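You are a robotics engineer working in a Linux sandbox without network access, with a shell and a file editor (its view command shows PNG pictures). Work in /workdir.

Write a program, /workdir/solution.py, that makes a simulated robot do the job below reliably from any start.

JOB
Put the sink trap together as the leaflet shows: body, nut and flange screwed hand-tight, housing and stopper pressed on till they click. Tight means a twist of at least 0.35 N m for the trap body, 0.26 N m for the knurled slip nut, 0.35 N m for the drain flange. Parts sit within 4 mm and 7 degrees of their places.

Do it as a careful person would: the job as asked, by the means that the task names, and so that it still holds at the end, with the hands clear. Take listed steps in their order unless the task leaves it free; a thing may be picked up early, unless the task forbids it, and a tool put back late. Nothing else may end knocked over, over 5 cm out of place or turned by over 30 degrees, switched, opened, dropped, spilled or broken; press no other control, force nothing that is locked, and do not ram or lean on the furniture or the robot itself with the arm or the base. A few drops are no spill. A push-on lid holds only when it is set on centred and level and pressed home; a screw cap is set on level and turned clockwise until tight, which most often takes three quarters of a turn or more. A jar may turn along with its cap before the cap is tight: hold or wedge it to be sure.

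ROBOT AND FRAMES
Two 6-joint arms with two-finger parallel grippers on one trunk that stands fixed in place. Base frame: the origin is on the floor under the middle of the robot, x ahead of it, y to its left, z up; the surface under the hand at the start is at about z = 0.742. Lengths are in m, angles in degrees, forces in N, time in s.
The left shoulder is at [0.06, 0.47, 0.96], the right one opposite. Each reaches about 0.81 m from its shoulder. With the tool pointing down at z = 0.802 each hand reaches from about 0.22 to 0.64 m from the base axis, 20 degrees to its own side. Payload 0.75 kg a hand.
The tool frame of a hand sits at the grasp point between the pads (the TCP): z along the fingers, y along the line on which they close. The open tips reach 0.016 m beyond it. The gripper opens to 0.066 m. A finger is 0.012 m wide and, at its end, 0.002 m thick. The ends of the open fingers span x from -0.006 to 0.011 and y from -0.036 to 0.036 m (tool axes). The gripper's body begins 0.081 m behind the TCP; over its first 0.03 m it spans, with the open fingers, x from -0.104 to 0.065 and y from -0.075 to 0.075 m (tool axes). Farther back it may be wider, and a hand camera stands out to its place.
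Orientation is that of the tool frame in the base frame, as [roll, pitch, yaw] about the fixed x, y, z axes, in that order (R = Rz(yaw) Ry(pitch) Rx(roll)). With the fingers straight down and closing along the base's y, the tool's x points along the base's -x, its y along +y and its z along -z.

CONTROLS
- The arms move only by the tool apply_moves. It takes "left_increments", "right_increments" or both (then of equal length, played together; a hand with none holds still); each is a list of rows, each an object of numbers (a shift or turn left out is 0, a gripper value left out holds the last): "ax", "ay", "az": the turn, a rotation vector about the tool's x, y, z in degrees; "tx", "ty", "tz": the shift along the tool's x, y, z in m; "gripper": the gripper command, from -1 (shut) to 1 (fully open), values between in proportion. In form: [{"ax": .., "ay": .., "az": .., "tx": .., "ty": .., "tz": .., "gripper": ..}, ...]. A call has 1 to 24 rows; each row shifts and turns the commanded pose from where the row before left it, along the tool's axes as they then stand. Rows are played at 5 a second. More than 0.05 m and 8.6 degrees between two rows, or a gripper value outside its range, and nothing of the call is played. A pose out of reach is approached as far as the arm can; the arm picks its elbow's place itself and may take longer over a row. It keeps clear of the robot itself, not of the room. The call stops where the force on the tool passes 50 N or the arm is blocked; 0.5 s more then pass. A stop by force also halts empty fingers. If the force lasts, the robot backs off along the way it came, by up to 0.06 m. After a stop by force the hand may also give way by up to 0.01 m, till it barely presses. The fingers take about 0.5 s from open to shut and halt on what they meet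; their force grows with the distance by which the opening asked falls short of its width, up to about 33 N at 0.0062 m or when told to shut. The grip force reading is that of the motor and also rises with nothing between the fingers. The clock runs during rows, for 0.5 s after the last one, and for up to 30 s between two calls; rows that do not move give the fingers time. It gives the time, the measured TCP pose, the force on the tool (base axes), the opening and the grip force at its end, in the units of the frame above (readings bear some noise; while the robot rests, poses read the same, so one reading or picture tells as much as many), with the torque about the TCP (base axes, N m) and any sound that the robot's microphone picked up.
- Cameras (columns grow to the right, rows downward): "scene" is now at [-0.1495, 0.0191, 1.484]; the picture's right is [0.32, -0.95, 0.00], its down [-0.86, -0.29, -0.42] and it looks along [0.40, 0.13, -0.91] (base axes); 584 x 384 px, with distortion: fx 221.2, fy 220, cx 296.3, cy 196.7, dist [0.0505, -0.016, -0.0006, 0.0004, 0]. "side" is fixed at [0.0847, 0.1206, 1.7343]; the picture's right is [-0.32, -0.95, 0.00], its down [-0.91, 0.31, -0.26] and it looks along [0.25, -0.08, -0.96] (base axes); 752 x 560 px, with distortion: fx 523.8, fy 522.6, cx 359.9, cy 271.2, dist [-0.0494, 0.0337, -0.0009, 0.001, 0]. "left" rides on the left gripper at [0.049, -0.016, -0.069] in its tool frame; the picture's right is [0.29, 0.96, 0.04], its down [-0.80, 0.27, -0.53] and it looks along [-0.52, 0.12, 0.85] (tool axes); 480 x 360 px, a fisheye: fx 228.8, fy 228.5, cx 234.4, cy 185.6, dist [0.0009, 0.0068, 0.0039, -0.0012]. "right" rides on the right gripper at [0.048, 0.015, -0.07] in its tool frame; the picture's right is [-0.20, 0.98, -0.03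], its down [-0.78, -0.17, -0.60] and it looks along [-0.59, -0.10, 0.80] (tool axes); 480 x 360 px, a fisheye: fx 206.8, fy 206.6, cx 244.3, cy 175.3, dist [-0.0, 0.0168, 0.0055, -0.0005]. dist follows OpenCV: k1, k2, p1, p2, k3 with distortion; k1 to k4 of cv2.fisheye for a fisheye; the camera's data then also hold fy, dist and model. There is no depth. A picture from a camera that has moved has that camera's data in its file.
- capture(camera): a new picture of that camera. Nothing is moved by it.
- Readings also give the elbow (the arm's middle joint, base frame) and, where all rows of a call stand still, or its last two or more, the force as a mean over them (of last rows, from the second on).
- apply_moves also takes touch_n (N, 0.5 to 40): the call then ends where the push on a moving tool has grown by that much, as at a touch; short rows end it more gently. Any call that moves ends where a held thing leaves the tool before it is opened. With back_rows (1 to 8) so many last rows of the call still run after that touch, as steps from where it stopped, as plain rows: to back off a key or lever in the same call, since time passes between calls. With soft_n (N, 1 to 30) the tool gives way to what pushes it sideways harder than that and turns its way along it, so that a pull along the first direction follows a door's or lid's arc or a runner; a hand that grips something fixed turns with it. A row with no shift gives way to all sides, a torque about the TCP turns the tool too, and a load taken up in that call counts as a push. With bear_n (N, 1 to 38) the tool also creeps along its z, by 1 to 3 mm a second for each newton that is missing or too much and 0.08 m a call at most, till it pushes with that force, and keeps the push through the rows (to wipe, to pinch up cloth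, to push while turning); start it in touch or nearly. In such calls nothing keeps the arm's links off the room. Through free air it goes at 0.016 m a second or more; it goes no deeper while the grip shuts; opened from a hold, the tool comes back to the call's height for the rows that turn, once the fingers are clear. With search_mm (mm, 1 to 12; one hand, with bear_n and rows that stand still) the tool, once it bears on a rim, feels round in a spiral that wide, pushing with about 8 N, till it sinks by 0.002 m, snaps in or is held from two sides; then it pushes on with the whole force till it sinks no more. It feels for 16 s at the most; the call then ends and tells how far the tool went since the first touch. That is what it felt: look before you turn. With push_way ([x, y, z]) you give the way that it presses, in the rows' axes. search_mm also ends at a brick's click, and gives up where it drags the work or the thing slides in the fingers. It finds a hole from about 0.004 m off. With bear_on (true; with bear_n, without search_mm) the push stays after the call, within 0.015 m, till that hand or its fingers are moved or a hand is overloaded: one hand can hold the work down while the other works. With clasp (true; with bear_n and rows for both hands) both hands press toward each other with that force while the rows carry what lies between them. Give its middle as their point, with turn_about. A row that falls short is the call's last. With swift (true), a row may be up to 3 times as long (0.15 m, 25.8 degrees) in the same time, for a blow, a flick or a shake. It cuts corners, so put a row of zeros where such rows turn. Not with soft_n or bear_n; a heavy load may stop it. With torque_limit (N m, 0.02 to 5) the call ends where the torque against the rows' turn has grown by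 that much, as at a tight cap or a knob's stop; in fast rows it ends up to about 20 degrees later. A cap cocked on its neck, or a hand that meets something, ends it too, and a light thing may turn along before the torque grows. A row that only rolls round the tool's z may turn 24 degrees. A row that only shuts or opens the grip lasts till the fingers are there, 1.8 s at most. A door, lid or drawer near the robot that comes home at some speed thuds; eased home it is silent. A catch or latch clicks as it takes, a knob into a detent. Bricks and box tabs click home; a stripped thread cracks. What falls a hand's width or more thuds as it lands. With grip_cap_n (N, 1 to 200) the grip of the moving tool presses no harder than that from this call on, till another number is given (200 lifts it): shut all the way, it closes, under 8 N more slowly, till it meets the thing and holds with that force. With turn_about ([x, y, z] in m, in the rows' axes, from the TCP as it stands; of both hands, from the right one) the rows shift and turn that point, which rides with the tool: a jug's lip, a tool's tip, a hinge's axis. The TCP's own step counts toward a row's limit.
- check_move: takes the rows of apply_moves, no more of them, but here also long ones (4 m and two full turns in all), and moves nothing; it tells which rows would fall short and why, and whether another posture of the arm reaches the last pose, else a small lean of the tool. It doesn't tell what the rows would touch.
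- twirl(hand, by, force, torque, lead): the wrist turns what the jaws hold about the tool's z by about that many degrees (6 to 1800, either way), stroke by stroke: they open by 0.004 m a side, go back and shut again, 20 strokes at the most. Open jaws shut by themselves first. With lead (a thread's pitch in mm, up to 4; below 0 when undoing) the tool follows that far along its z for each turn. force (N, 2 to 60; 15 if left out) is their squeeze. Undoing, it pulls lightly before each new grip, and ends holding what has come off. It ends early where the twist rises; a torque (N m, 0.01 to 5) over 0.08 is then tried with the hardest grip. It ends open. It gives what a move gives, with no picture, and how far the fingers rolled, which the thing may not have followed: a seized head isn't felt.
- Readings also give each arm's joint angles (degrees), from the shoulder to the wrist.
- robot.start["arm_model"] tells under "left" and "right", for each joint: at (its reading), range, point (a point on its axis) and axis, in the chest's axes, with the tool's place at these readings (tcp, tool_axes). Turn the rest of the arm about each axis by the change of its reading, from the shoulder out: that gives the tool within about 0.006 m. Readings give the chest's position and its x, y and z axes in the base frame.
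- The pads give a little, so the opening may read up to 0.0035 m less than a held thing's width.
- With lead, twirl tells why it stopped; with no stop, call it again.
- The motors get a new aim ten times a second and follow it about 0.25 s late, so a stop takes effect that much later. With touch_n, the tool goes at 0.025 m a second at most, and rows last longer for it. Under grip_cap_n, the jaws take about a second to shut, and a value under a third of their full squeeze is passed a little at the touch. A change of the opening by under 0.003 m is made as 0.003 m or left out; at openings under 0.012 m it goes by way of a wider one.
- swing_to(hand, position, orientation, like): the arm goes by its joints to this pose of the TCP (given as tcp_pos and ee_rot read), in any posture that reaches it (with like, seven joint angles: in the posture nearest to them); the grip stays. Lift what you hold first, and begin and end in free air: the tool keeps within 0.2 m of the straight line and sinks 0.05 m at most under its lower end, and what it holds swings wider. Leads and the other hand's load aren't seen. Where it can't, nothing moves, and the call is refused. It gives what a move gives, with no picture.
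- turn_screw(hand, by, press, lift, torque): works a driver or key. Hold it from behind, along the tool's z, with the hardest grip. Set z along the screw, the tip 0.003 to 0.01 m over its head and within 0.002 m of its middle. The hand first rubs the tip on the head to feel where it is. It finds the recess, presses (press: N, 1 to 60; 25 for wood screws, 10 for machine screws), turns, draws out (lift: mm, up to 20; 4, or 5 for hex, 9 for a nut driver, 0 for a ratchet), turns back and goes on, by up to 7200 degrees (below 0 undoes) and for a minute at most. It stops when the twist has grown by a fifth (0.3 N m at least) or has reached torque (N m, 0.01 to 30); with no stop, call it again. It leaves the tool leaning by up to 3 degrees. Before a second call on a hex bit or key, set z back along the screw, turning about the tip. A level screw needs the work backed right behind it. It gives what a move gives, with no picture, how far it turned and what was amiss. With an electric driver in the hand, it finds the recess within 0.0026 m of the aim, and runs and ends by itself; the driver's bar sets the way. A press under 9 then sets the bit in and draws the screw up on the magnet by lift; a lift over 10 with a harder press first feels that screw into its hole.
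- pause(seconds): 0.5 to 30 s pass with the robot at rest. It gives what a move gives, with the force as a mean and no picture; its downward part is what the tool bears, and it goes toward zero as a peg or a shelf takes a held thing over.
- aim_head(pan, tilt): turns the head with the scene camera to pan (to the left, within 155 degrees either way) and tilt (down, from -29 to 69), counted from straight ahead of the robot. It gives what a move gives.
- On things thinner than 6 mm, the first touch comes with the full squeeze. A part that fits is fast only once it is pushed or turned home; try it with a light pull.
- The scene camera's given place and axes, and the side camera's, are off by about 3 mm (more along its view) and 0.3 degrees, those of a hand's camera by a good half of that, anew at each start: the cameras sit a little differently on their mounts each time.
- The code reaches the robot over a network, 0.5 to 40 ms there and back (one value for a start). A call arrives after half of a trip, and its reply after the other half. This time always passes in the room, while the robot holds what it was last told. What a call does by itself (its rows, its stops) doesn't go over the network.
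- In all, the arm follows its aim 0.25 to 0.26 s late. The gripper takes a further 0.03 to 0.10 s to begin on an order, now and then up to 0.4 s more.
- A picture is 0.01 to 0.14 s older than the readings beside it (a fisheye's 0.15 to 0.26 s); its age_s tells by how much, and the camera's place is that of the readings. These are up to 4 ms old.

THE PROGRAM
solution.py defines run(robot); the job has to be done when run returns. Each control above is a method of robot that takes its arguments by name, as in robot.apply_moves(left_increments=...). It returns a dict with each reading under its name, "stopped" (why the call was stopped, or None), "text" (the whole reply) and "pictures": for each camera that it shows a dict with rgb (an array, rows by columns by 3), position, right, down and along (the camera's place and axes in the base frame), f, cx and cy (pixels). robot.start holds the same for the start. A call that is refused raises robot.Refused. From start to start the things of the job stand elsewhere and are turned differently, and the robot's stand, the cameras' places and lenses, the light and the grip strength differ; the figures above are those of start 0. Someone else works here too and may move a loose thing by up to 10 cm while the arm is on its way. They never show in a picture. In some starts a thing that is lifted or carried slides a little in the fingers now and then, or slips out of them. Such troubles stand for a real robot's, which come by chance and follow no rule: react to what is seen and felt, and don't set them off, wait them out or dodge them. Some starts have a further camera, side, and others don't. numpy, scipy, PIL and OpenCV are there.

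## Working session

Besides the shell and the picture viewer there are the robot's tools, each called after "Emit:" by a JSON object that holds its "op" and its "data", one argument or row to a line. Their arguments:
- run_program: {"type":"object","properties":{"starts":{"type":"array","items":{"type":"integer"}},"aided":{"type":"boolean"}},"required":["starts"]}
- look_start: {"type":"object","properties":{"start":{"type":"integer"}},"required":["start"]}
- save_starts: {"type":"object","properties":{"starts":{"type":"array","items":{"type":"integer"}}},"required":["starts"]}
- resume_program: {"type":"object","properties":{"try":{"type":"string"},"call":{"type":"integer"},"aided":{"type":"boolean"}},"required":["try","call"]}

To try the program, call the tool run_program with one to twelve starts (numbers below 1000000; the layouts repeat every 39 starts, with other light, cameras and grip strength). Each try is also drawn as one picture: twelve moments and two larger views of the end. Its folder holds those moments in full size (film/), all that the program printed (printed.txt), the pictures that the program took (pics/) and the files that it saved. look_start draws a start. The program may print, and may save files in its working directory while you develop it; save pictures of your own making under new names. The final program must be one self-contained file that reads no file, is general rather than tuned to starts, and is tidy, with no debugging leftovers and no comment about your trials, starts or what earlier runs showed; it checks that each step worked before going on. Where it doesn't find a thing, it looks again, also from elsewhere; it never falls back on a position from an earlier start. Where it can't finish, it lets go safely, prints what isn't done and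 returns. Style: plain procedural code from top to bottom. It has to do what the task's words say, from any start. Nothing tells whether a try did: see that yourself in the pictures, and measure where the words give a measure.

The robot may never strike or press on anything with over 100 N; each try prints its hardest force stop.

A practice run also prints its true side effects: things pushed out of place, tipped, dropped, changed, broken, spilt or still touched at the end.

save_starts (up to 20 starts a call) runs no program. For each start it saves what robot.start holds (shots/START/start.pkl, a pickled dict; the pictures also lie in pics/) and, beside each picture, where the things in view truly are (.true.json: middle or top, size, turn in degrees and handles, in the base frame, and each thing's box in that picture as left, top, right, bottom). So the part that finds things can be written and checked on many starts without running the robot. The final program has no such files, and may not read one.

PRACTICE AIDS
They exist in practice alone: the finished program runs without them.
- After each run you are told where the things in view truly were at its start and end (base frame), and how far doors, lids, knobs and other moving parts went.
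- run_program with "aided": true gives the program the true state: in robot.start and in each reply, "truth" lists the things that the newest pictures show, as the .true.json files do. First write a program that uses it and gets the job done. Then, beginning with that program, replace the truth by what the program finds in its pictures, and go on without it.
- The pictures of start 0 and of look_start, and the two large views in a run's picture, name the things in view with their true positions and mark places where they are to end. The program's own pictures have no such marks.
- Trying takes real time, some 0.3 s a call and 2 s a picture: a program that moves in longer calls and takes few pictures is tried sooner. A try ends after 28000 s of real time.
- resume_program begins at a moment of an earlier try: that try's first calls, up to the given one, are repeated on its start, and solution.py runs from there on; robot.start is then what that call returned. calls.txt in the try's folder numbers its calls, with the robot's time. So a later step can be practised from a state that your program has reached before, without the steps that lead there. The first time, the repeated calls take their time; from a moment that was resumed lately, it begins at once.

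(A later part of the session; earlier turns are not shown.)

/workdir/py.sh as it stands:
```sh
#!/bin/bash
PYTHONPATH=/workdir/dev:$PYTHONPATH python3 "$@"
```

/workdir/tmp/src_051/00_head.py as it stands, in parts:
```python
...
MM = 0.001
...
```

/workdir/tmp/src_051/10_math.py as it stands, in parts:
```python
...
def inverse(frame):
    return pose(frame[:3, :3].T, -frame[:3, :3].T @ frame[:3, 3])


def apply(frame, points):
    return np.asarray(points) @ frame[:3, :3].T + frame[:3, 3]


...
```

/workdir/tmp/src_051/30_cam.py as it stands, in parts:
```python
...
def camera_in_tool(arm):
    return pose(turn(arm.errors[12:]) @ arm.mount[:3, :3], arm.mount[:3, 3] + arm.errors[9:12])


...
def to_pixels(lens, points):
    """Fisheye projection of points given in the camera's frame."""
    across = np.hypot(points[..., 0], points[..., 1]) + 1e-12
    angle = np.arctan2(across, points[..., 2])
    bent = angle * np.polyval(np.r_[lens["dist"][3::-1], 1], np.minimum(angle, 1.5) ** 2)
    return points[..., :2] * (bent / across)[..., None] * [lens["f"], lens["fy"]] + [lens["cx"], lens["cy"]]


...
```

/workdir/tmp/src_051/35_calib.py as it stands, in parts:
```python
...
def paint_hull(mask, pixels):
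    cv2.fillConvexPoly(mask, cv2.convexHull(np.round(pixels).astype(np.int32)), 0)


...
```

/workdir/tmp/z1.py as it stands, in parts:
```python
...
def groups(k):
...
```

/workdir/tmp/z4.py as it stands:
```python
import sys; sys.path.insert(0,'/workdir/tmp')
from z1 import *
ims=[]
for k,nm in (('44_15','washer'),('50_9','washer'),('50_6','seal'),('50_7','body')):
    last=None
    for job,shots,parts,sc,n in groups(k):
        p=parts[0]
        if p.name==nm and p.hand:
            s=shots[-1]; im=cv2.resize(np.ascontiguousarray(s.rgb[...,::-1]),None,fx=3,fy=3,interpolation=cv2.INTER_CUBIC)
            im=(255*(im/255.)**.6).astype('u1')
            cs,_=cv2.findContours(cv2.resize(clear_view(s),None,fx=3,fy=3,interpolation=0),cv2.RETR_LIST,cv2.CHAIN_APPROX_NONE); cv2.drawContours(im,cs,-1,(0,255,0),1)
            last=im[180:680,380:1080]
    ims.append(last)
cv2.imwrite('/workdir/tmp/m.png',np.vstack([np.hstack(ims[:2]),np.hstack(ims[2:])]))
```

```bash
cd /workdir && cat src/80_build.py src/90_run.py
```

```text
# ---------------------------------------------------------------- putting the trap together

# The leaflet's steps: the part that each one goes on, and the height of its underside above the cup's,
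# in mm at the nominal size, when it is just set on and when it is home.
STEPS = dict(
    cup=Record(on=None, rest=0.0, home=0.0),
    strainer=Record(on="cup", rest=7.7, home=7.7), gasket=Record(on="cup", rest=39.7, home=39.7),
    body=Record(on="cup", rest=49.2, home=42.6, twist=0.35), pipe=Record(on="body", rest=67.2, home=67.2),
    washer=Record(on="pipe", rest=98.8, home=98.8), nut=Record(on="pipe", rest=96.8, home=90.9, twist=0.26),
    housing=Record(on="pipe", rest=128.8, home=127.8), seal=Record(on="housing", rest=160.8, home=160.8),
    flange=Record(on="housing", rest=159.6, home=153.6, twist=0.35),
    stopper=Record(on="flange", rest=161.9, home=160.9))
STROKE = 155 * DEG
PITCH = 2.0
# A thread takes about three turns; more or less, depending on where it catches.
SHORTEST_THREAD = 740 * DEG
LONGEST_THREAD = 1100 * DEG


def top_of_trap(job):
    return max((top_of(job, part) for part in trap_parts(job)), key=lambda top: top[2])


def put_at(job, part, height):
    part.frame = pose(np.eye(3), on_axis(job, height))


def clear_trap(job, arm):
    rise(job, arm, max(top_of_trap(job)[2] - apply(tool_pose(arm), TIP)[2], 0) + 24 * MM)


def free_side(arm, yaw):
    """The way from the fingers to the middle of the ring that they hold."""
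    return np.sign(arm.holds.frame[1, 3]) * leaning(yaw, 0)[:, 1]


def entry_pose(job, arm, yaw, nudge):
    """Tool pose that has the held part just over the rim that it goes on. A ring dips its free side over
    the rim, since the finger inside it can go no deeper."""
    part = arm.holds
    rim = top_of(job, job.parts[STEPS[part.name].on]) + nudge
    if part.name not in RINGS:
        return carry_pose(arm, pose(np.eye(3), rim + 3 * MM * UP), yaw)
    free = free_side(arm, yaw)
    ring = pose(turn_onto(UP, UP + 0.12 * free), rim + 1 * MM * free)
    tool = carry_pose(arm, ring, yaw)
    lowest = min(apply(tool, TIP)[2] - 4.5 * MM * abs(tool[2, 0]), apply(ring, -part.shape[0, 0] * free)[2])
    return shifted(tool, (rim[2] - lowest + 10 * MM) * UP)


def lower_part(job, arm, entry):
    """Lower the held part from its entry pose until it rests; tells whether it has gone in."""
    part, step = arm.holds, STEPS[arm.holds.name]
    depth = top_of(job, job.parts[step.on])[2] - on_axis(job, step.rest)[2] + 3 * MM
    left = feed(job, arm, shifted(entry, -(depth + 2 * MM) * UP)) - 2 * MM
    trace(job, arm, "rests", left / MM)
    return left < (1.8 if part.name == "body" else 4) * MM


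def hook_ring(job, arm, entry, yaw):
    """Hook a ring's free side over the rim and draw it against the neck, so that its held side clears the rim."""
    if feed(job, arm, shifted(entry, -8 * MM * UP), 1.5) > 3 * MM:
        return False
    q = true_angles(arm)
    sweep = jacobian(arm, q, entry[:3, 3])[:3, 0] @ free_side(arm, yaw)
    pull = -(4 * MM + miss_of(arm, entry) @ free_side(arm, yaw)) / sweep
    slack, arm.side[0] = (np.sign(pull) - arm.side[0]) * friction(arm, q)[0], np.sign(pull)
    drive(job, arm, [arm.aim + (pull + slack) * share * np.eye(6)[0] for share in (0.5, 1)], rest=1)
    trace(job, arm, "hooked", miss_of(arm, entry) / MM, free_side(arm, yaw))
    return True


def set_on(job, part):
    """Bring a part to the trap and lower it until it rests; try again a little aside if it lands on the rim."""
    base = job.parts[STEPS[part.name].on]
    grasp = best_grasp(job, part, part.frame, pose(np.eye(3), top_of(job, base)))
    arm, job.heard = grasp.arm, ""
    take(job, part, grasp)
    for x, y in ((0, 0), (0, 0), (1, 0), (-1, 0), (0, 1), (0, -1)):
        shots = two_views(job, arm, [base])
        check_load(job, arm, shots)
        nudge = about(2, grasp.then) @ [x, y, 0] * 1.5 * MM + check_trap(job, shots, base, error=7 * MM)
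        entry = entry_pose(job, arm, grasp.then, nudge)
        travel(job, arm, shifted(entry, run_up(arm, entry)))
        for _ in range(3):
            line_up(job, arm, entry)
            check_load(job, arm, [snap(job, arm)])
            entry = entry_pose(job, arm, grasp.then, nudge)
            if length(miss_of(arm, entry)[:2]) < 1.4 * MM:
                break
        if hook_ring(job, arm, entry, grasp.then) if part.name in RINGS else lower_part(job, arm, entry):
            away = shifted(tool_pose(arm), 2 * MM * UP + 1.5 * MM * free_side(arm, grasp.then))
            let_go(job, arm)
            if part.name in RINGS:
                straight(job, arm, away)
            put_at(job, part, STEPS[part.name].rest)
            part.heading, part.turned = grasp.then, 0.0
            job.built.append(part.name)
            return clear_trap(job, arm)
        straight(job, arm, shifted(entry, 22 * MM * UP))
    raise RuntimeError("the %s doesn't go on the %s" % (part.name, base.name))


def upright_pose(arm, point, angle, off=0.0):
    """The hand straight above a point, with its wrist rolled to an angle and the fingertips at the point."""
    rotation = leaning(outward(arm, point) - angle - arm.errors[5], 0)
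    return pose(rotation, point - rotation @ [off, 0, TIP[2]])


def look_down(job, part, high=0.2 * MM, error=0.2 * MM):
    """Hover over the trap and look at it from both sides of the hand's axis."""
    arm = job.worker
    set_fingers(job, arm, OPEN)
    above = upright_pose(arm, top_of_trap(job) + 2 * MM * UP, np.pi - STROKE)
    travel(job, arm, shifted(above, run_up(arm, above)))
    shots = [snap(job, arm)]
    roll(job, arm, -np.pi, 23 * DEG)
    shots.append(snap(job, arm))
    move_parts(trap_parts(job), pose(np.eye(3), check_trap(job, shots, part, high, error)))
    return shots


def see_seated(job, part):
    """See that a part that only stands in the trap has sunk to its seat."""
    look_down(job, part, 1.5 * MM, 6 * MM)
    trace(job, job.worker, "seated", height_of(job, part.frame[:3, 3]) - STEPS[part.name].home, (job.parts["cup"].frame[2, 3] - job.board) / MM)
    if abs(height_of(job, part.frame[:3, 3]) - STEPS[part.name].home) > 3.5:
        raise RuntimeError("the %s isn't in its seat" % part.name)
    put_at(job, part, STEPS[part.name].home)


def roll_across(job, direction):
    """Roll the hovering hand forward, no more than needed, until its fingers stand on both sides of a heading."""
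    angle = (outward(job.worker, top_of_trap(job)) - direction + STROKE) % np.pi
    roll(job, job.worker, angle, 23 * DEG)
    return angle - STROKE


def reach_down(job, height, gap, off=0.0, angle=-STROKE, force=4.0):
    """Lower the fingertips along the trap to a height or until they press; returns the height that they are at."""
    arm = job.worker
    set_fingers(job, arm, gap)
    line_up(job, arm, upright_pose(arm, top_of_trap(job) + 2 * MM * UP, angle, off), 1.3 * MM)
    feed(job, arm, upright_pose(arm, on_axis(job, height), angle, off), force)
    trace(job, arm, "reached", height)
    return height_of(job, apply(tool_pose(arm), TIP))


def bear(job, arm, force):
    """Press straight down from where the hand is, with no push to the side."""
    q = true_angles(arm)
    arm.side = np.eye(6)[1] * (force > 0)
    aim = q + lead(arm, q) + pressing(arm, q, force)
    drive(job, arm, [(arm.aim + aim) / 2, aim], rest=2)
    trace(job, arm, "bear", force)


def centre_gasket(job, angle):
    """Close the fingers round the cup, which shoves a gasket that lies on the neck's rim back to the middle."""
    arm, cup = job.worker, job.parts["cup"]
    reach_down(job, STEPS["gasket"].home - 2, OPEN, TIP[0], angle)
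    set_fingers(job, arm, grip_width(job, cup) - 2 * MM)
    set_fingers(job, arm, OPEN)
    clear_trap(job, arm)


def seat_ring(job, ring):
    """Push a ring down with both fingertips, which its neck guides, until it is felt in its seat. A cocked ring
    gives way best at its high side, which is most often where the fingers held it."""
    arm, step, felt = job.worker, STEPS[ring.name], np.inf
    neck = job.parts[step.on]
    top = step.home + SHAPES[ring.name][0][3]
    gap = 2 * neck.shape[-1, 1] * job.scale + 0.6 * grip_width(job, ring)
    for count, aside in enumerate(np.array([0, 0, 60, 120, 30, 90, 150, 0, 60, 120]) * DEG):
        shots = look_down(job, neck)
        lift, *slope = see_gasket(job, shots, top) if ring.name == "gasket" else np.zeros(3)
        trace(job, arm, "ring seen", lift, length(slope), np.arctan2(*slope[::-1]) / DEG)
        if felt + lift < top - 2.3:
            break
        if felt < top + (3.5 if ring.name == "gasket" else 2) and lift < 4.5:
            return
        cocked = lift > 3 and length(slope) > 2
        angle = roll_across(job, np.arctan2(slope[0], -slope[1]) if cocked else ring.heading - aside)
        if cocked and count % 3 == 1:
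            centre_gasket(job, angle)
            continue
        felt = reach_down(job, top - 4, gap, TIP[0], angle, 12)
        trace(job, arm, "ring felt", felt - top)
        bear(job, arm, 0)
        set_fingers(job, arm, gap + 14 * MM)
        clear_trap(job, arm)
    raise RuntimeError("the %s isn't felt in its seat" % ring.name)


def press_home(job, part):
    """Press on the housing's shoulder or the stopper's cap, harder and harder, until it clicks."""
    arm, step = job.worker, STEPS[part.name]
    look_down(job, part)
    if part.name == "housing":
        face, gap = step.rest + SHAPES["housing"][1][3], 2 * part.shape[-1, 1] * job.scale + 4 * MM
    else:
        face, gap = step.rest + SHAPES["stopper"][1][3], 14 * MM
    if abs(reach_down(job, face - 5, gap, TIP[0]) - face) > 3.5:
        raise RuntimeError("the %s isn't felt on the trap" % part.name)
    if part.name == "housing":
        set_fingers(job, arm, 0)
    for force in range(4, 44, 3):
        bear(job, arm, force)
        if arm.force[2] > 41 or "snap" in job.heard and force > 8:
            break
    bear(job, arm, 0)
    set_fingers(job, arm, gap + 6 * MM)
    clear_trap(job, arm)
    if "snap" not in job.heard:
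        raise RuntimeError("the %s didn't click" % part.name)
    put_at(job, part, step.home)


def hold_pose(job, arm, part, back):
    """The hand round the cup or the housing from the side; at the housing it tips up to keep under the other one."""
    height, lean = dict(cup=(17, 90), housing=(21, 100))[part.name]
    point = apply(part.frame, height * MM * job.scale * UP)
    rotation = leaning(outward(arm, point), lean * DEG)
    return pose(rotation, point - rotation @ [4 * MM, 0, 10 * MM] - back * heading(outward(arm, point)))


def come_beside(job, arm, part, lift=0.0):
    set_fingers(job, arm, OPEN)
    travel(job, arm, shifted(hold_pose(job, arm, part, 130 * MM), (lift + 25 * MM) * UP))


def hold(job, arm, part):
    """Take hold of a part of the trap from the side, so that it can't turn along."""
    shots = []
    for back in (80 * MM, 45 * MM):
        straight(job, arm, hold_pose(job, arm, part, back), free=True)
        shots.insert(0, snap(job, arm))
    higher = check_trap(job, shots, part, error=8 * MM)
    goal = shifted(hold_pose(job, arm, part, 0), higher)
    if feed(job, arm, goal, 4, heading(outward(arm, top_of_trap(job)))) > 3 * MM:
        raise RuntimeError("the fingers didn't get round the %s" % part.name)
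    shut_on(job, arm, part)
    bear(job, arm, 0)


def withdraw(job, arm):
    """Open a level hand and draw it back from the trap."""
    tool = tool_pose(arm)
    way = 140 * MM - length((on_axis(job, 0) - tool[:3, 3])[:2])
    if tool[2, 2] > -0.3 and way > 20 * MM:
        set_fingers(job, arm, OPEN)
        straight(job, arm, shifted(tool_pose(arm), -way * unit(tool[:3, 2] * [1, 1, 0])))


def grip_from_above(job, part, level, angle=-STROKE):
    height = height_of(job, part.frame[:3, 3]) + level
    if reach_down(job, height, grip_opening(job, part, level), angle=angle) > height + 4:
        raise RuntimeError("the fingers didn't get round the %s" % part.name)
    shut_on(job, job.worker, part, level)


def turn_by(job, part, angle, pace):
    """Turn the gripped part clockwise; returns the twist that is then felt."""
    arm = job.worker
    roll(job, arm, angle, pace)
    part.turned += angle
    put_at(job, part, max(height_of(job, part.frame[:3, 3]) - PITCH * angle / (2 * np.pi), STEPS[part.name].home))
    trace(job, arm, "turn", part.turned / DEG, arm.read[5] / DEG, (arm.aim - arm.read)[5] / DEG, other_arm(job, arm).moment[2], tool_pose(arm)[:2, 3] / MM)
    return arm.moment[2]


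def run_down(job, part, force, until=np.inf):
    """Turn quickly, pressing lightly, to the end of the stroke or until the twist rises or the hand wanders."""
    arm, start = job.worker, tool_pose(job.worker)
    bear(job, arm, force)
    while arm.read[5] < STROKE - 5 * DEG and part.turned < until:
        twist = turn_by(job, part, min(45 * DEG, STROKE - arm.read[5]), 16 * DEG)
        if twist > 0.25 or length((tool_pose(arm) - start)[:2, 3]) > 9 * MM:
            part.turned = max(part.turned, LONGEST_THREAD)
            break
    bear(job, arm, 0)


def tighten(job, part):
    """Turn in small steps, to the end of the stroke or until the twist stays well over the one asked for
    or the pads slip. Tells whether the part is tight."""
    arm, twists, wanted = job.worker, np.zeros(2), STEPS[part.name].twist
    while arm.read[5] < STROKE and twists[-2:].min() < wanted + 0.18 and (twists > 0.25).sum() < 9:
        step = 6 if twists[-1] < 0.2 else 2 if twists[-1] < wanted + 0.18 else 0.5
        twists = np.r_[twists, turn_by(job, part, step * DEG, 7 * DEG)]
    bear(job, arm, 0)
    return np.convolve(twists, [0.5, 0.5]).max() > wanted + 0.1


def tighten_in_air(job, part, level, angle):
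    """Lift the trap by the part, high enough for the other hand to hold the cup, tighten the part,
    and stand the trap back on the board."""
    arm, helper, cup = job.worker, other_arm(job, job.worker), job.parts["cup"]
    for lift in np.arange(65, 150, 10) * MM:
        if all(clearance(job, helper, shifted(hold_pose(job, helper, cup, back), lift * UP), OPEN, job.built) > 12 * MM
               for back in np.arange(0, 140, 10) * MM):
            break
    come_beside(job, helper, cup, lift)
    grip_from_above(job, part, level, angle)
    built, start = trap_parts(job), tool_pose(arm)
    frames = [each.frame for each in built]
    try:
        rise(job, arm, lift)
        move_parts(built, tool_pose(arm) @ inverse(start))
        hold(job, helper, cup)
        return tighten(job, part)
    finally:
        for each, frame in zip(built, frames):
            each.frame = frame
        withdraw(job, helper)
        if grips(job, arm, part, level):
            down = upright_pose(arm, apply(start, TIP * UP), arm.read[5])
            line_up(job, arm, shifted(down, 4 * MM * UP), 4 * MM)
            feed(job, arm, shifted(down, -8 * MM * UP), 3)


def screw(job, part):
    """Turn a part clockwise, stroke by stroke, until it is tight. The housing turns freely on the pipe,
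    so the other hand holds it all along against the flange."""
    arm, helper, step, tight = job.worker, other_arm(job, job.worker), STEPS[part.name], False
    if part.name == "flange":
        park(job, arm)
        come_beside(job, helper, job.parts["housing"])
        hold(job, helper, job.parts["housing"])
    shots = look_down(job, part, 1.5 * MM)
    for _ in range(8):
        if part.name == "flange":
            grip_from_above(job, part, GRIP_AT["flange"])
            run_down(job, part, 3, SHORTEST_THREAD)
            tight = part.turned >= SHORTEST_THREAD and tighten(job, part)
        elif part.turned < LONGEST_THREAD or height_of(job, part.frame[:3, 3]) > step.rest - 3:
            grip_from_above(job, part, GRIP_AT[part.name])
            run_down(job, part, 8 if part.turned < LONGEST_THREAD else 15)
        elif part.name == "body":
            tight = tighten_in_air(job, part, 22, roll_across(job, outlet_heading(job, shots)))
        else:
            tight = tighten_in_air(job, part, GRIP_AT["nut"], -STROKE)
        set_fingers(job, arm, arm.gap + 16 * MM)
        centre_trap(job, tool_pose(arm)[:3, 3])
        clear_trap(job, arm)
        shots = look_down(job, part, 1.5 * MM)
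        if tight:
            break
    withdraw(job, helper)
    park(job, helper)
    if not tight or height_of(job, part.frame[:3, 3]) > step.home + 2.5:
        raise RuntimeError("the %s isn't screwed home" % part.name)


FINISH = dict(strainer=see_seated, gasket=seat_ring, body=screw, pipe=see_seated, washer=seat_ring, nut=screw,
              housing=press_home, seal=seat_ring, flange=screw, stopper=press_home)


def add_part(job, part):
    if part.name not in job.built:
        stand_up(job, part)
        if part.name == "cup":
            move_cup(job)
        else:
            set_on(job, part)
    if part.name in FINISH:
        park(job, other_arm(job, job.worker))
        FINISH[part.name](job, part)


# ---------------------------------------------------------------- the job

def stand_back(job):
    """From wherever a step has ended: let go of the trap, put back what a hand carries, and take both hands clear."""
    for arm in sorted(job.arms, key=lambda arm: -tool_pose(arm)[2, 2]):
        if arm.holds and grips(job, arm, arm.holds):
            rise(job, arm, 20 * MM)
            set_down(job, arm, arm.came_from)
        elif arm.holds:
            let_go(job, arm)
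        withdraw(job, arm)
        set_fingers(job, arm, arm.gap + 12 * MM)
        rise(job, arm, 20 * MM)
        park(job, arm)
        swing(job, arm, PARKED)


def attempt(job, name, *steps):
    """Take steps until one goes wrong; tells whether all of them worked."""
    try:
        for step, *things in steps:
            step(job, *things)
    except (RuntimeError, job.robot.Refused) as trouble:
        print("%s: %s" % (name, trouble))
        trace_trouble(job, trouble)
        return False
    return True


def run(robot):
    job = Record(robot=robot, arms=[make_arm(robot.start, name) for name in ("left", "right")], heard="", built=[])
    take_readings(job, robot.start)
    if not any(attempt(job, "looking round", [find_everything]) for _ in range(2)):
        print("Not done: the parts weren't all found, so nothing is put together.")
        return
    build_all(job, list(SHAPES))


def build_all(job, left):
    while left:
        part = job.parts[left[0]]
        if not (attempt(job, part.name, [add_part, part]) or any(
                attempt(job, part.name, [stand_back], [look_again, part], [add_part, part]) for _ in range(RETRIES))):
            break
        left.pop(0)
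        trace_done(job, part)
    if not attempt(job, "standing back", [stand_back]):
        attempt(job, "letting go", *[[set_fingers, arm, OPEN] for arm in job.arms], [stand_back])
    print("Not done: %s." % ", ".join(left) if left else "The trap is put together.")


RETRIES = 3
```

```bash
cd /workdir && cat src/75_grasp.py; ./build.sh; ./py.sh tmp/z4.py
```

```text
# ---------------------------------------------------------------- taking parts

# Height of the fingertips above the underside of a part that is carried, in mm at the nominal size.
GRIP_AT = dict(cup=22, strainer=43, gasket=0, body=45.5, pipe=55, washer=1.5, nut=3, housing=19, seal=2,
               flange=13, stopper=16)


def grip_width(job, part, level=None):
    """How wide a part is between fingers whose tips are at a level."""
    if part.name in RINGS:
        return (part.shape[0, 1] - part.shape[0, 0]) * job.scale
    return 2 * job.scale * part.shape[part.shape[:, 3] > (level or GRIP_AT[part.name]) * MM, 1].max()


def grip_opening(job, part, level=None):
    return min(grip_width(job, part, level) + 14 * MM, OPEN)


def grip_pose(job, arm, part, frame, yaw, lean):
    """Tool pose that takes a part, lying at this frame, round its middle or, if a ring, by its wall.
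    The lean counts from the part's axis."""
    rotation = turn_onto(UP, frame[:3, 2]) @ leaning(yaw, lean)
    point = apply(frame, (GRIP_AT[part.name] * MM * job.scale + 4 * MM * abs(np.sin(lean))) * UP)
    if part.name in RINGS:
        point = point - np.sign(arm.mount[1, 3]) * rotation[:, 1] * part.shape[0, :2].mean() * job.scale
        return pose(rotation, point - rotation @ TIP)
    deeper = min(np.interp(abs(lean) / DEG, (45, 80), (0, 7)) * MM, grip_width(job, part) / 4)
    return pose(rotation, point - rotation @ (TIP + [(8 * MM - deeper) * np.sin(lean) - 1 * MM, 0, -deeper]))


def strain_of(arm, tool):
    """How awkward a pose is for the arm: near the end of its reach, or with the forearm twisted."""
    q = solve(arm, tool)
    if q is None or q[4] < 10 * DEG:
        return np.inf
    return (0.025 / spare_reach(arm, q)) ** 2 + q[3] ** 2 + 0.03 * q[5] ** 2 + (0.3 / q[4]) ** 2


def easiest(job, arm, part, frame, yaws, lean, skip):
    """The cost and the heading of the grip that the arm takes most easily and with most room.
    Neither finger may reach below the part."""
    best, gap, options = (np.inf, 0), grip_opening(job, part), []
    for yaw in yaws:
        tool = grip_pose(job, arm, part, frame, yaw, lean)
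        if apply(tool, TIP)[2] - abs(tool[2, 1]) * gap / 2 > heights(job, copy_at(part, frame))[0] - 1 * MM:
            options.append((max(strain_of(arm, tool), strain_of(arm, shifted(tool, 30 * MM * UP))), yaw, tool))
    for strain, yaw, tool in sorted(options):
        if strain >= best[0]:
            break
        room = min(clearance(job, arm, shifted(tool, z * UP), gap, skip) for z in (0, 30 * MM))
        if room > -5 * MM:
            best = min(best, (strain + (19 * MM / (room + 7 * MM)) ** 4, yaw))
    return best


def best_grasp(job, part, start, target, leans=(0, 10, 20, 30, 40, 50)):
    """Choose the arm, the hand's lean and its headings for taking a part at one frame and setting it at another.
    A ring is set down with the hand heading outward, so that the arm's first joint alone can draw it aside."""
    options, yaws = [], np.arange(24) * 15 * DEG
    for arm in job.arms:
        last_yaws = outward(arm, target[:3, 3]) + (yaws[:1] if part.name in RINGS else yaws)
        for lean in np.array(leans) * DEG:
            first, yaw = easiest(job, arm, part, start, outward(arm, start[:3, 3]) + yaws, lean, [part.name])
            last, then = easiest(job, arm, part, target, last_yaws, lean, [part.name] + job.built)
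            options.append(Record(cost=first + 1.5 * last + 2 * lean ** 2, arm=arm, lean=lean, yaw=yaw, then=then,
                                  target=target))
    return min(options, key=lambda option: option.cost)


def grips(job, arm, part, level=None):
    width = grip_width(job, part, level)
    return max(width - 4.5 * MM, 0.4 * MM) < arm.gap < width + 2.5 * MM


def shut_on(job, arm, part, level=None):
    set_fingers(job, arm, 0)
    trace(job, arm, "shut", grip_width(job, part, level))
    if not grips(job, arm, part, level):
        raise RuntimeError("the fingers didn't shut on the %s" % part.name)


def take(job, part, grasp):
    """Look at a part from just above, pick it up and see how it sits in the fingers."""
    if np.isinf(grasp.cost):
        raise RuntimeError("no hand can take the %s to its place" % part.name)
    arm = grasp.arm
    trace(job, arm, "===== take " + part.name + " " + arm.name, grasp.lean / DEG, grasp.yaw / DEG, grasp.then / DEG, grasp.cost)
    park(job, other_arm(job, arm))
    goal = grip_pose(job, arm, part, part.frame, grasp.yaw, grasp.lean)
    above = (heights(job, part)[1] - apply(goal, TIP)[2] + 2 * MM + 6 * MM * abs(goal[2, 0])) * UP
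    set_fingers(job, arm, max(grip_opening(job, part), 40 * MM))
    travel(job, arm, shifted(goal, above + run_up(arm, goal)))
    if refit(job, [snap(job, arm)], [part], wide=8 * MM, high=5 * MM) < FOUND:
        raise RuntimeError("the %s doesn't show where it was" % part.name)
    goal = grip_pose(job, arm, part, part.frame, grasp.yaw, grasp.lean)
    set_fingers(job, arm, grip_opening(job, part))
    line_up(job, arm, shifted(goal, above), 2 * MM)
    if feed(job, arm, goal) > 4 * MM:
        raise RuntimeError("the fingers didn't get round the %s" % part.name)
    shut_on(job, arm, part)
    arm.came_from = Record(target=part.frame, then=grasp.yaw)
    part.frame, part.hand, arm.holds = inverse(tool_pose(arm)) @ part.frame, arm, part
    rise(job, arm, 25 * MM)
    check_load(job, arm, [snap(job, arm)])


def let_go(job, arm):
    part = arm.holds
    part.frame, part.hand, arm.holds = place_of(part), None, None
    set_fingers(job, arm, 13 * MM if part.name in RINGS else grip_opening(job, part))


def carry_pose(arm, target, yaw):
    """Tool pose that brings the held part to a target frame, with the hand toward a heading."""
    frame, rotation = arm.holds.frame, leaning(yaw, 0)
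    rotation = turn_onto(UP, target[:3, 2]) @ turn_onto(rotation @ frame[:3, 2], UP) @ rotation
    return pose(rotation, target[:3, 3] - rotation @ frame[:3, 3])


def set_down(job, arm, plan):
    """Lower the held part to the plan's target until it is felt to rest, and let it go."""
    part, goal = arm.holds, carry_pose(arm, plan.target, plan.then)
    travel(job, arm, shifted(goal, 8 * MM * UP + run_up(arm, goal)))
    see_load(job, arm, [snap(job, arm)])
    goal = carry_pose(arm, plan.target, plan.then)
    line_up(job, arm, shifted(goal, 6 * MM * UP), 5 * MM)
    feed(job, arm, shifted(goal, -10 * MM * UP), 2)
    let_go(job, arm)
    part.frame = pose(plan.target[:3, :3], [*part.frame[:2, 3], plan.target[2, 3]])
    rise(job, arm, heights(job, part)[1] - apply(tool_pose(arm), TIP)[2] + 20 * MM)


def board_places(job, part):
    """Free places on the board, and a cost for those with little room or near the outermost parts."""
    places = job.board_outline.mean(0) + lattice((0.2, 0.3, 0), 5 * MM)
    inside = np.array([cv2.pointPolygonTest(np.float32(job.board_outline[:, :2]), p[:2], True) for p in places])
    taken = job.rails + [middle_of(job, other) for other in job.parts.values() if other is not part]
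    room = np.min([length((places - spot)[:, :2]) for spot in taken], 0)
    good = (inside > 0) & (room > 62 * MM)
    return places[good], (6 * MM / (inside[good] + 2 * MM)) ** 2 + (30 * MM / (room[good] - 58 * MM)) ** 2


def move_cup(job):
    """Stand the cup where one hand can work on the trap from straight above and the other reaches it too."""
    cup = job.parts["cup"]
    places, cost = board_places(job, cup)
    reach = np.array([length((places - arm.shoulder)[:, :2]) for arm in job.arms])
    for span, limit, ease in zip(np.sort(reach, 0), (0.555, 0.75), (0.025, 0.08)):
        cost += (ease / np.maximum(limit - span, 1e-4)) ** 2
    best = np.argmin(cost + np.maximum(0.36 - places[:, 0], 0) / 0.02)
    job.worker = job.arms[reach[:, best].argmin()]
    grasp = best_grasp(job, cup, cup.frame, pose(np.eye(3), places[best]))
    take(job, cup, grasp)
    set_down(job, grasp.arm, grasp)
    job.built = ["cup"]


def plan_turn_over(job, part):
    """A move that stands a fallen part up or, where no hand can, lays it so that one can next time."""
    places, cost = board_places(job, part)
    cost += (length(places - middle_of(job, part)) / 0.2) ** 2 + ((places[:, 0] - 0.36) / 0.06) ** 2
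    if job.built:
        cost += (0.15 / length((places - on_axis(job, 0))[:, :2])) ** 4
    upright, *others = [shifted(frame, places[cost.argmin()]) for frame in resting_frames(job, part)]
    direct = best_grasp(job, part, part.frame, upright, range(0, 90, 10))
    if direct.cost < 15:
        return direct
    frames = [frame for frame in others if frame[2, 2] > -0.3][::2]
    later = [best_grasp(job, part, frame, upright, (30, 50, 70)).cost for frame in frames]
    options = [(direct.cost, direct)]
    for k in np.argsort(later)[:5]:
        first = best_grasp(job, part, part.frame, frames[k], (-135, -120, -90, -60, 60, 90, 120, 135))
        options.append((first.cost + later[k], first))
    return min(options, key=lambda option: option[0])[1]


def stand_up(job, part):
    for _ in range(4):
        if angle_between(part.frame[:3, 2], UP) < 25 * DEG:
            return
        grasp = plan_turn_over(job, part)
        take(job, part, grasp)
        set_down(job, grasp.arm, grasp)
        look_again(job, part)
    raise RuntimeError("the %s can't be stood up" % part.name)
```

View /workdir/tmp/m.png

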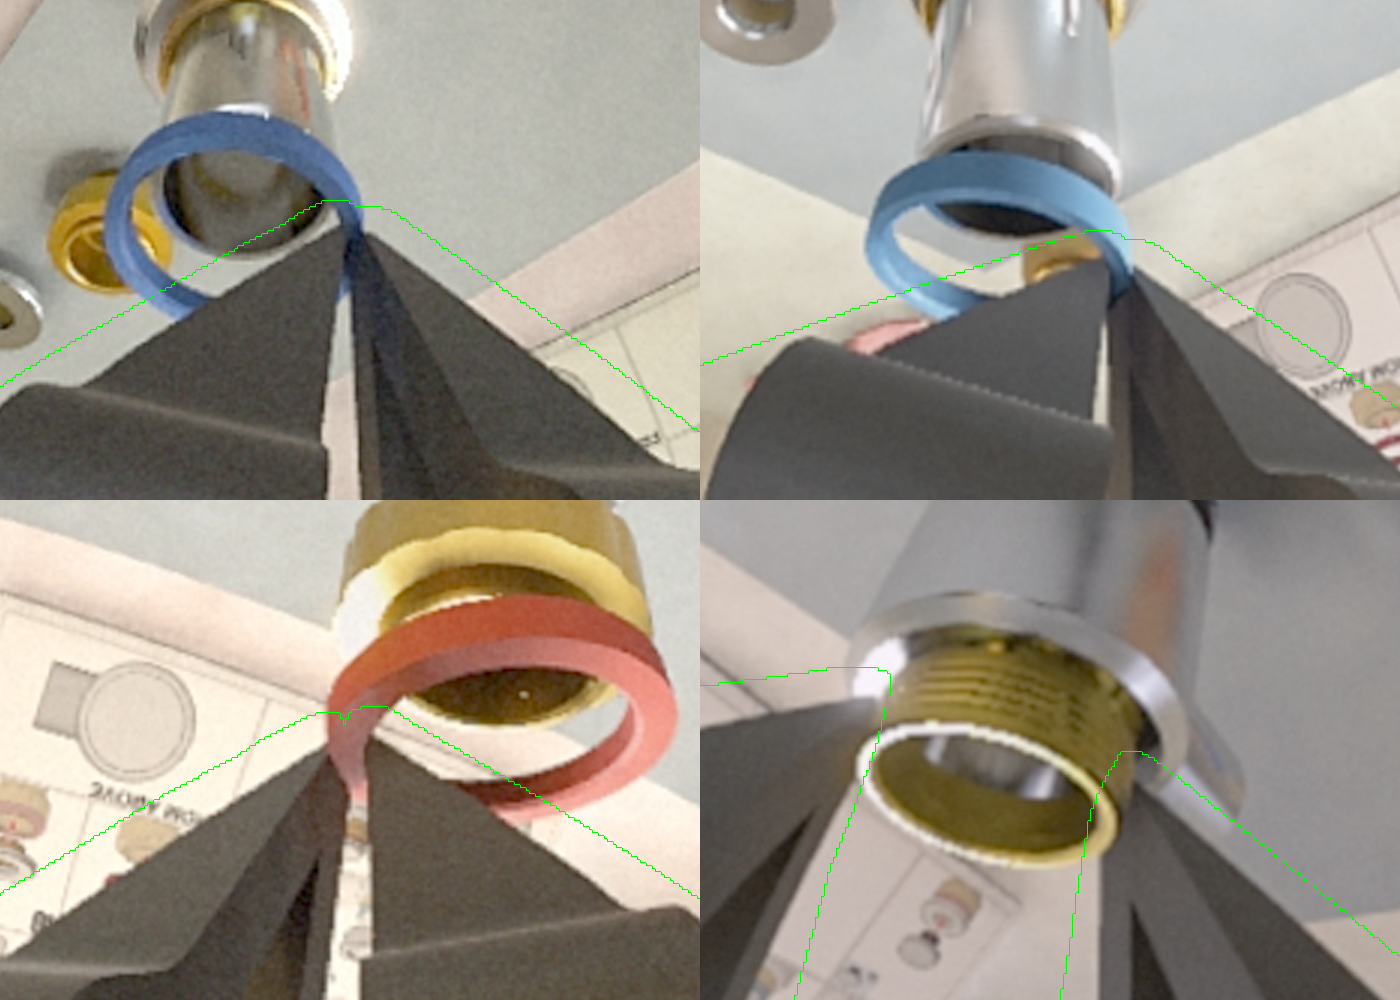

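```bash
cd /workdir && cat dev/off.py | head -60; cat src/30_cam.py | sed -n 1,50p; grep -n "finger_hulls" src/*.py
```

```text
"""Offline helpers: load a run's log and pictures as the program had them."""
import sys,glob,pickle,json,time
sys.path.insert(0,'/workdir/dev')
from harn import *
from logger import read
from mont import mont
np.set_printoptions(precision=2,suppress=True,linewidth=220,sign=' ',floatmode='fixed')
def rundir(k):
    if isinstance(k,str) and "_" in k: return "/workdir/runs/%03d_start%s"%(int(k.split("_")[0]),k.split("_")[1])
    return glob.glob(f'/workdir/runs/{int(k):03d}_*')[0]
def load(k,job=None,limit=10**9):
    d=rundir(k); L=read(d); s=L[0][3]
    files=sorted((f for f in glob.glob(d+'/pics/*.png') if '/000_' not in f),key=lambda f:int(f.split('/')[-1].split('_')[0]))
    ncap=sum(x[1]=='capture' for x in L); files=files[len(files)-ncap:]
    if job is None: job=Record(arms=[make_arm(s,h) for h in('left','right')],truth={})
    shots=[];i=0; job.notes=[]; job.heard=''
    for n,name,kw,r in L:
        if name.startswith('note:'): job.notes.append((n,name[5:],kw,len(shots)))
        for t in r.get('truth') or []: job.truth.setdefault(t['name'],t)
        if 'left_tcp_pos' in r: take_readings(job,r)
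        if name=='capture':
            c=kw['camera']; f=files[i]; i+=1; assert f.endswith(c+'.png')
            if c not in('left','right'): continue
            if len(shots)>=limit: break
            r['pictures'][c]['rgb']=cv2.imread(f)[...,::-1]
            job.robot=Record(capture=lambda camera:r)
            sh=snap(job,job.arms[c=='right']); sh.n=n; sh.file=f; sh.truth={t['name']:t for t in r.get('truth') or []}; shots.append(sh)
    return job,shots
def crop(shot,c,half=.04,px=400,up=UP):
    """Pinhole view centred on point c; returns the picture and a projector."""
    C=camera_pose(shot); e=C[:3,3]; z=unit(c-e); x=unit(np.cross(z,up)); y=np.cross(z,x); d=length(c-e)
    g=(np.arange(px)-(px-1)/2)*2*half/px; a,b=np.meshgrid(g,g)
    uv=project(shot,c+a[...,None]*x+b[...,None]*y).astype('f4')
    im=cv2.remap(np.ascontiguousarray(shot.rgb[...,::-1]),uv,None,cv2.INTER_CUBIC)
    def pr(P):
        v=P-e; return np.stack([v@x,v@y],-1)/(v@z)[...,None]*d*px/2/half+(px-1)/2
    return im,pr
def loadcal(k):
    job,shots=load(k,limit=28); e,reads,r=pickle.load(open(f'/workdir/tmp/cal_{k}.pkl','rb'))
    for a,x in zip(job.arms,e): a.errors=x
    for s,x in zip(shots,reads): s.reads[s.arm.name]=x
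    job.cal=r; job.scale=SCALES[int(k.split('_')[1])]
    return job,shots
def overlay(job,shot,parts,half=.04,px=300,others=(),c=None):
    F=place_of(parts[0],shot); c=apply(F,UP*parts[0].shape[-1,3]*job.scale*.6) if c is None else c
    im,pr=crop(shot,c,half,px,up=np.array([.01,0,1]))
    for p in parts:
        e=edges_near(job,shot,p,[*parts,*others]); w,_=likeness(e,.6)
        for u,k in zip(pr(e.points),w): cv2.circle(im,np.round(u*16).astype(int).tolist(),14,(0,255,0) if k>.3 else (255,0,255),-1,cv2.LINE_AA,4)
    return im
def views(shots,p,n=8):
    c=p.frame[:3,3]+UP*p.shape[-1,3]
    v=[s for s in shots if sample(clear_view(s),project(s,c[None]))[0]>0]
    return sorted(v,key=lambda s:length(camera_pose(s)[:3,3]-c))[:n]


# ---------------------------------------------------------------- cameras

def snap(job, arm):
    """Take a picture with a hand's camera and keep the readings that go with it."""
    lens = job.robot.capture(camera=arm.name)["pictures"][arm.name]
    told = pose(Rotation.from_matrix(np.array([lens["right"], lens["down"], lens["along"]]).T).as_matrix(),
                lens["position"])
    arm.lens = lens
    if arm.mount is None:
        arm.mount = inverse(chain(arm, arm.read)[0]) @ told
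    return Record(arm=arm, lens=lens, rgb=np.ascontiguousarray(lens["rgb"], np.uint8), gap=arm.gap,
                  reads={each.name: each.read.copy() for each in job.arms}, smooth=None, clear=None, maps={})


def camera_in_tool(arm):
    return pose(turn(arm.errors[12:]) @ arm.mount[:3, :3], arm.mount[:3, 3] + arm.errors[9:12])


def camera_pose(shot):
    return tool_pose(shot.arm, shot.reads[shot.arm.name]) @ camera_in_tool(shot.arm)


def to_pixels(lens, points):
    """Fisheye projection of points given in the camera's frame."""
    across = np.hypot(points[..., 0], points[..., 1]) + 1e-12
    angle = np.arctan2(across, points[..., 2])
    bent = angle * np.polyval(np.r_[lens["dist"][3::-1], 1], np.minimum(angle, 1.5) ** 2)
    return points[..., :2] * (bent / across)[..., None] * [lens["f"], lens["fy"]] + [lens["cx"], lens["cy"]]


def to_rays(lens, pixels):
    flat = (np.asarray(pixels, float) - [lens["cx"], lens["cy"]]) / [lens["f"], lens["fy"]]
    bent = angle = length(flat)[..., None]
    for _ in range(8):
        angle = bent / np.polyval(np.r_[lens["dist"][3::-1], 1], np.minimum(angle, 1.5) ** 2)
    return np.concatenate([unit(flat) * np.sin(angle), np.cos(angle)], -1)


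def project(shot, points):
    return to_pixels(shot.lens, apply(inverse(camera_pose(shot)), points))


def sample(image, pixels):
    """Image values at an array of pixel positions; zero outside the picture."""
    flat = pixels.reshape(-1, 2).astype(np.float32)
    grid = np.resize(flat, (len(flat) // 1024 + 1, 1024, 2))
    values = cv2.remap(image, grid, None, cv2.INTER_LINEAR)
    return values.reshape((-1,) + image.shape[2:])[:len(flat)].reshape(pixels.shape[:-1] + image.shape[2:])
src/35_calib.py:10:def finger_hulls(gap):
src/35_calib.py:29:        for hull in finger_hulls(shot.gap):
src/60_moves.py:12:    fingers = [hull[:4] * k + hull[4:] * (1 - k) for hull in finger_hulls(gap) for k in np.linspace(0, 1, 5)]
```

```bash
cd /workdir && cat > tmp/z5.py <<'E'
import sys; sys.path.insert(0,'/workdir/tmp')
from z1 import *
from scipy.optimize import minimize
data=[]
for k in ('44_1','44_2','44_4','44_15','50_9','50_6','50_7','50_8'):
    seen=set()
    for job,shots,parts,sc,n in groups(k):
        p=parts[0]
        if p.hand and p.name in('washer','seal','pipe','nut') and p.name not in seen:
            seen.add(p.name); s=shots[-1]
            g=s.rgb.max(2).astype('f4'); g=cv2.resize(g,None,fx=2,fy=2)
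            data.append((g,{a:s.lens[a] for a in('dist','f','fy','cx','cy')},inverse(camera_in_tool(s.arm)),s.gap))
def hulls(v,gap):
    levels=np.array([(v[0],v[1],v[2],v[3]),(-56,v[4],v[5],v[6])])*MM
    return [np.array([[x,side*(gap/2+y),z] for z,low,high,thick in levels for x in(low,high) for y in(v[7]*MM,thick)]) for side in(-1,1)]
def mask(v,d):
    g,lens,into,gap=d; m=np.ones(g.shape,np.uint8)
    for hull in hulls(v,gap):
        pts=np.vstack([(hull[:,None]*k+hull*(1-k)).reshape(-1,3) for k in(.25,.5)])
        paint_hull(m,2*to_pixels(lens,apply(into,pts))+.5)
    return m
v0=np.array([16,-1,9,2,-34,26,28,0.])
prep=[]
for d in data:
    g,lens,into,gap=d; m=mask(v0,d); roi=np.zeros_like(m)
    for side in(-1,1): cv2.circle(roi,np.round(2*to_pixels(lens,apply(into,np.array([.005,side*gap/2,.016])))).astype(int).tolist(),110,1,-1)
    dark=np.percentile(g[(cv2.dilate(m,np.ones((25,25)))==0)&(roi>0)],80)
    prep.append(np.where(g<dark+25,-1.,1.)*roi)
def cost(v): return sum((p*(1-mask(v,d))).sum() for p,d in zip(prep,data))/len(data)
r=minimize(cost,v0,method='Nelder-Mead',options=dict(initial_simplex=np.vstack([v0,v0-np.diag([2,2,2,1.5,5,5,5,1])]),maxfev=400))
print(len(data),cost(v0),r.fun,r.x)
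ims=[]
for d in data[::3][:9]:
    g,lens,into,gap=d; im=cv2.cvtColor((255*(g/255)**.6).astype('u1'),cv2.COLOR_GRAY2BGR)
    cs,_=cv2.findContours(mask(r.x,d),cv2.RETR_LIST,cv2.CHAIN_APPROX_NONE); cv2.drawContours(im,cs,-1,(0,255,0),1)
    ims.append(im[150:450,250:720])
cv2.imwrite('/workdir/tmp/m.png',np.vstack([np.hstack(ims[i:i+3]) for i in(0,3,6)]))
E
./py.sh tmp/z5.py
```

```text
32 -11848.75 -13030.71875 [  8.03  -0.58  10.73  -0.23 -36.13  14.07  44.12   2.70]
```

View /workdir/tmp/m.png

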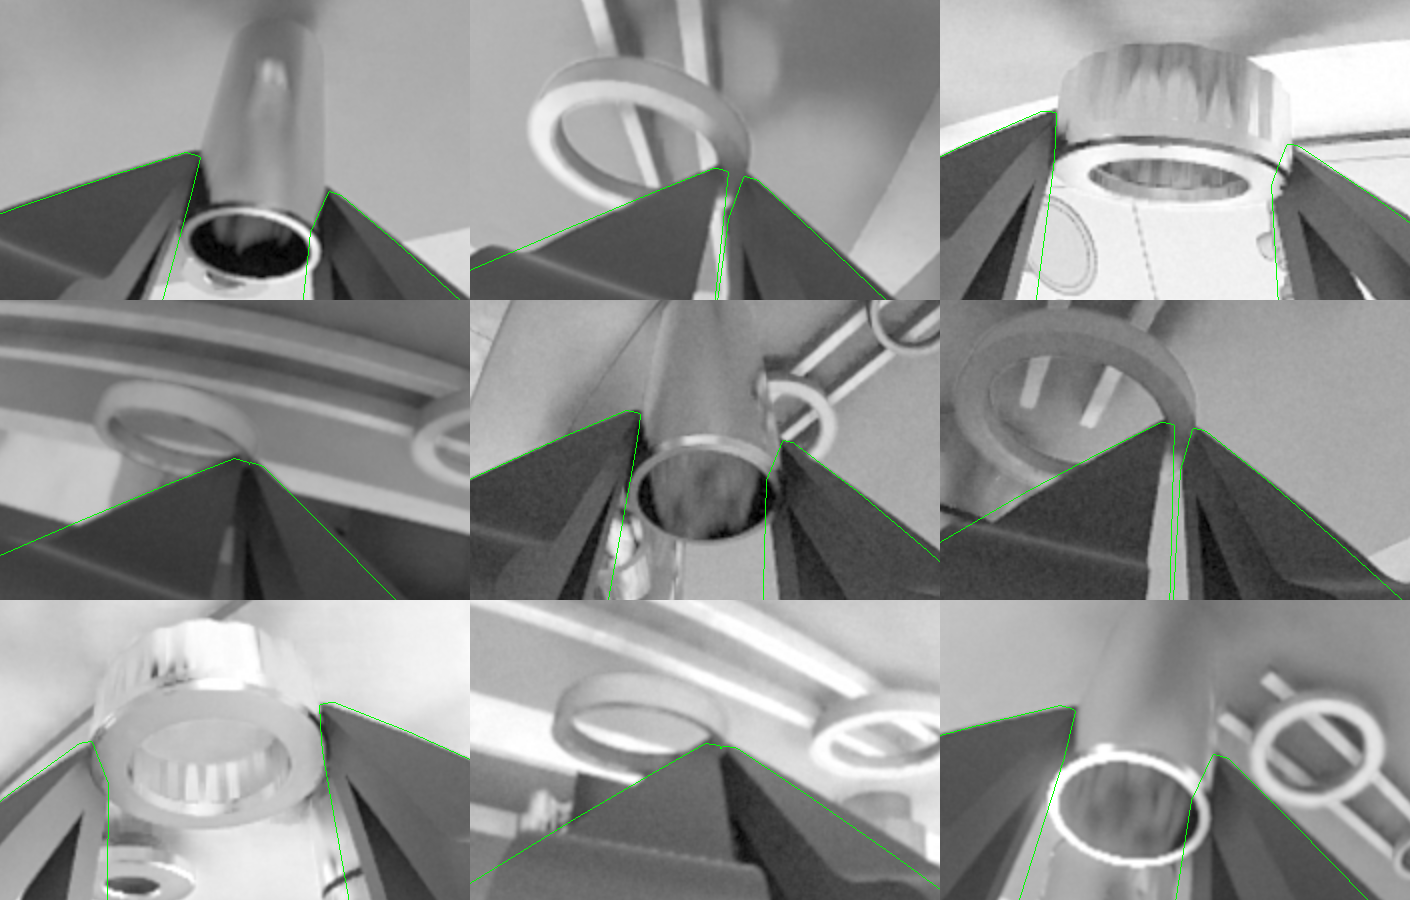

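```bash
cd /workdir && sed -i 's/levels=np.array(\[(v\[0\],v\[1\],v\[2\],v\[3\]),(-56,v\[4\],v\[5\],v\[6\])\])/levels=np.array([(16,v[1],v[2],2),(-56,v[4],v[5],30)])/; s/for y in(v\[7\]\*MM,thick)/for y in(0,thick)/' tmp/z5.py && ./py.sh tmp/z5.py; grep -n "^TIP\|^OPEN" src/*.py; sed -n 1,60p src/60_moves.py
```

```text
32 -11600.4375 -12767.46875 [ 16.23  -0.61   7.25   2.52 -32.15  23.93  25.20  -0.53]
src/20_arm.py:6:OPEN = 66 * MM
src/60_moves.py:5:TIP = np.array([4 * MM, 0, 16 * MM])


# ---------------------------------------------------------------- moving clear of things

TIP = np.array([4 * MM, 0, 16 * MM])
HAND_BOXES = np.array([[(-36, -76, -112), (31, 76, -75)], [(-112, -22, -136), (-36, 22, -96)],
                       [(36, -29, -92), (64, 29, -64)], [(-42, -42, -230), (42, 42, -112)]]) * MM


def hand_points(gap):
    """Points that fill the fingers, and points that fill the rest of the hand, in the tool's frame."""
    fingers = [hull[:4] * k + hull[4:] * (1 - k) for hull in finger_hulls(gap) for k in np.linspace(0, 1, 5)]
    fingers += [(level[:2] + level[2:]) / 2 for level in fingers]
    boxes = [np.stack(np.meshgrid(*[np.linspace(a, b, int((b - a) / 0.022) + 2) for a, b in box.T]), -1)
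             for box in HAND_BOXES]
    return np.vstack(fingers), np.vstack([box.reshape(-1, 3) for box in boxes])


def bulk(job, part):
    """Radius, bottom and top of cylinders that hold a part, whichever way the body's outlet points."""
    outlet = [(48 * MM, 13 * MM, 43 * MM)] * (part.name == "body")
    return np.array([*part.shape[:, 1:4], *outlet]) * job.scale


def load_points(job, arm):
    """Points round the held part, in the tool's frame."""
    if not arm.holds:
        return np.zeros((0, 3))
    ring = np.array([heading(angle) for angle in np.arange(12) * 30 * DEG])
    return apply(arm.holds.frame, np.vstack([radius * ring + z * UP for radius, *ends in bulk(job, arm.holds) for z in ends]))


def distance_to(job, part, points):
    local = apply(inverse(place_of(part)), points)
    radius, low, high = bulk(job, part).T[:, :, None]
    gaps = np.stack([length(local[:, :2]) - radius, np.maximum(low - local[:, 2], local[:, 2] - high)], -1)
    return (length(np.maximum(gaps, 0)) + np.minimum(gaps.max(2), 0)).min()


def over_base(arm, tool):
    """How much higher the wrist is than the robot allows it to be near its own base."""
    x, _, z = apply(tool, -arm.hand * UP)
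    return z - np.interp(x, (0.205, 0.235), (0.868, 0.76))


def clearance(job, arm, tool, gap, skip=(), load=None):
    """Room between a hand at this pose and everything round it. The fingers may reach down to the board,
    unless the hand is on its way, when the points of its load are given."""
    fingers, body = hand_points(gap)
    points = apply(tool, np.vstack([fingers, body] + ([] if load is None else [load])))
    lowest = points[len(fingers) * (load is None):, 2].min()
    x, _, z = apply(tool, body[body[:, 2] > -0.14]).T
    room = [lowest - job.board - 8 * MM, job.scenery.query(points)[0].min() - 15 * MM,
            over_base(arm, tool) + 12 * MM, np.maximum(x - 0.166, z - 0.836).min()]
    return min(room + [distance_to(job, part, points) for part in job.parts.values()
                       if part.hand is None and part.name not in skip])


def nearest_posture(arm, tool, near):
    """Joint angles for a pose, raised over the base and drawn in toward the shoulder as far as needed."""
```

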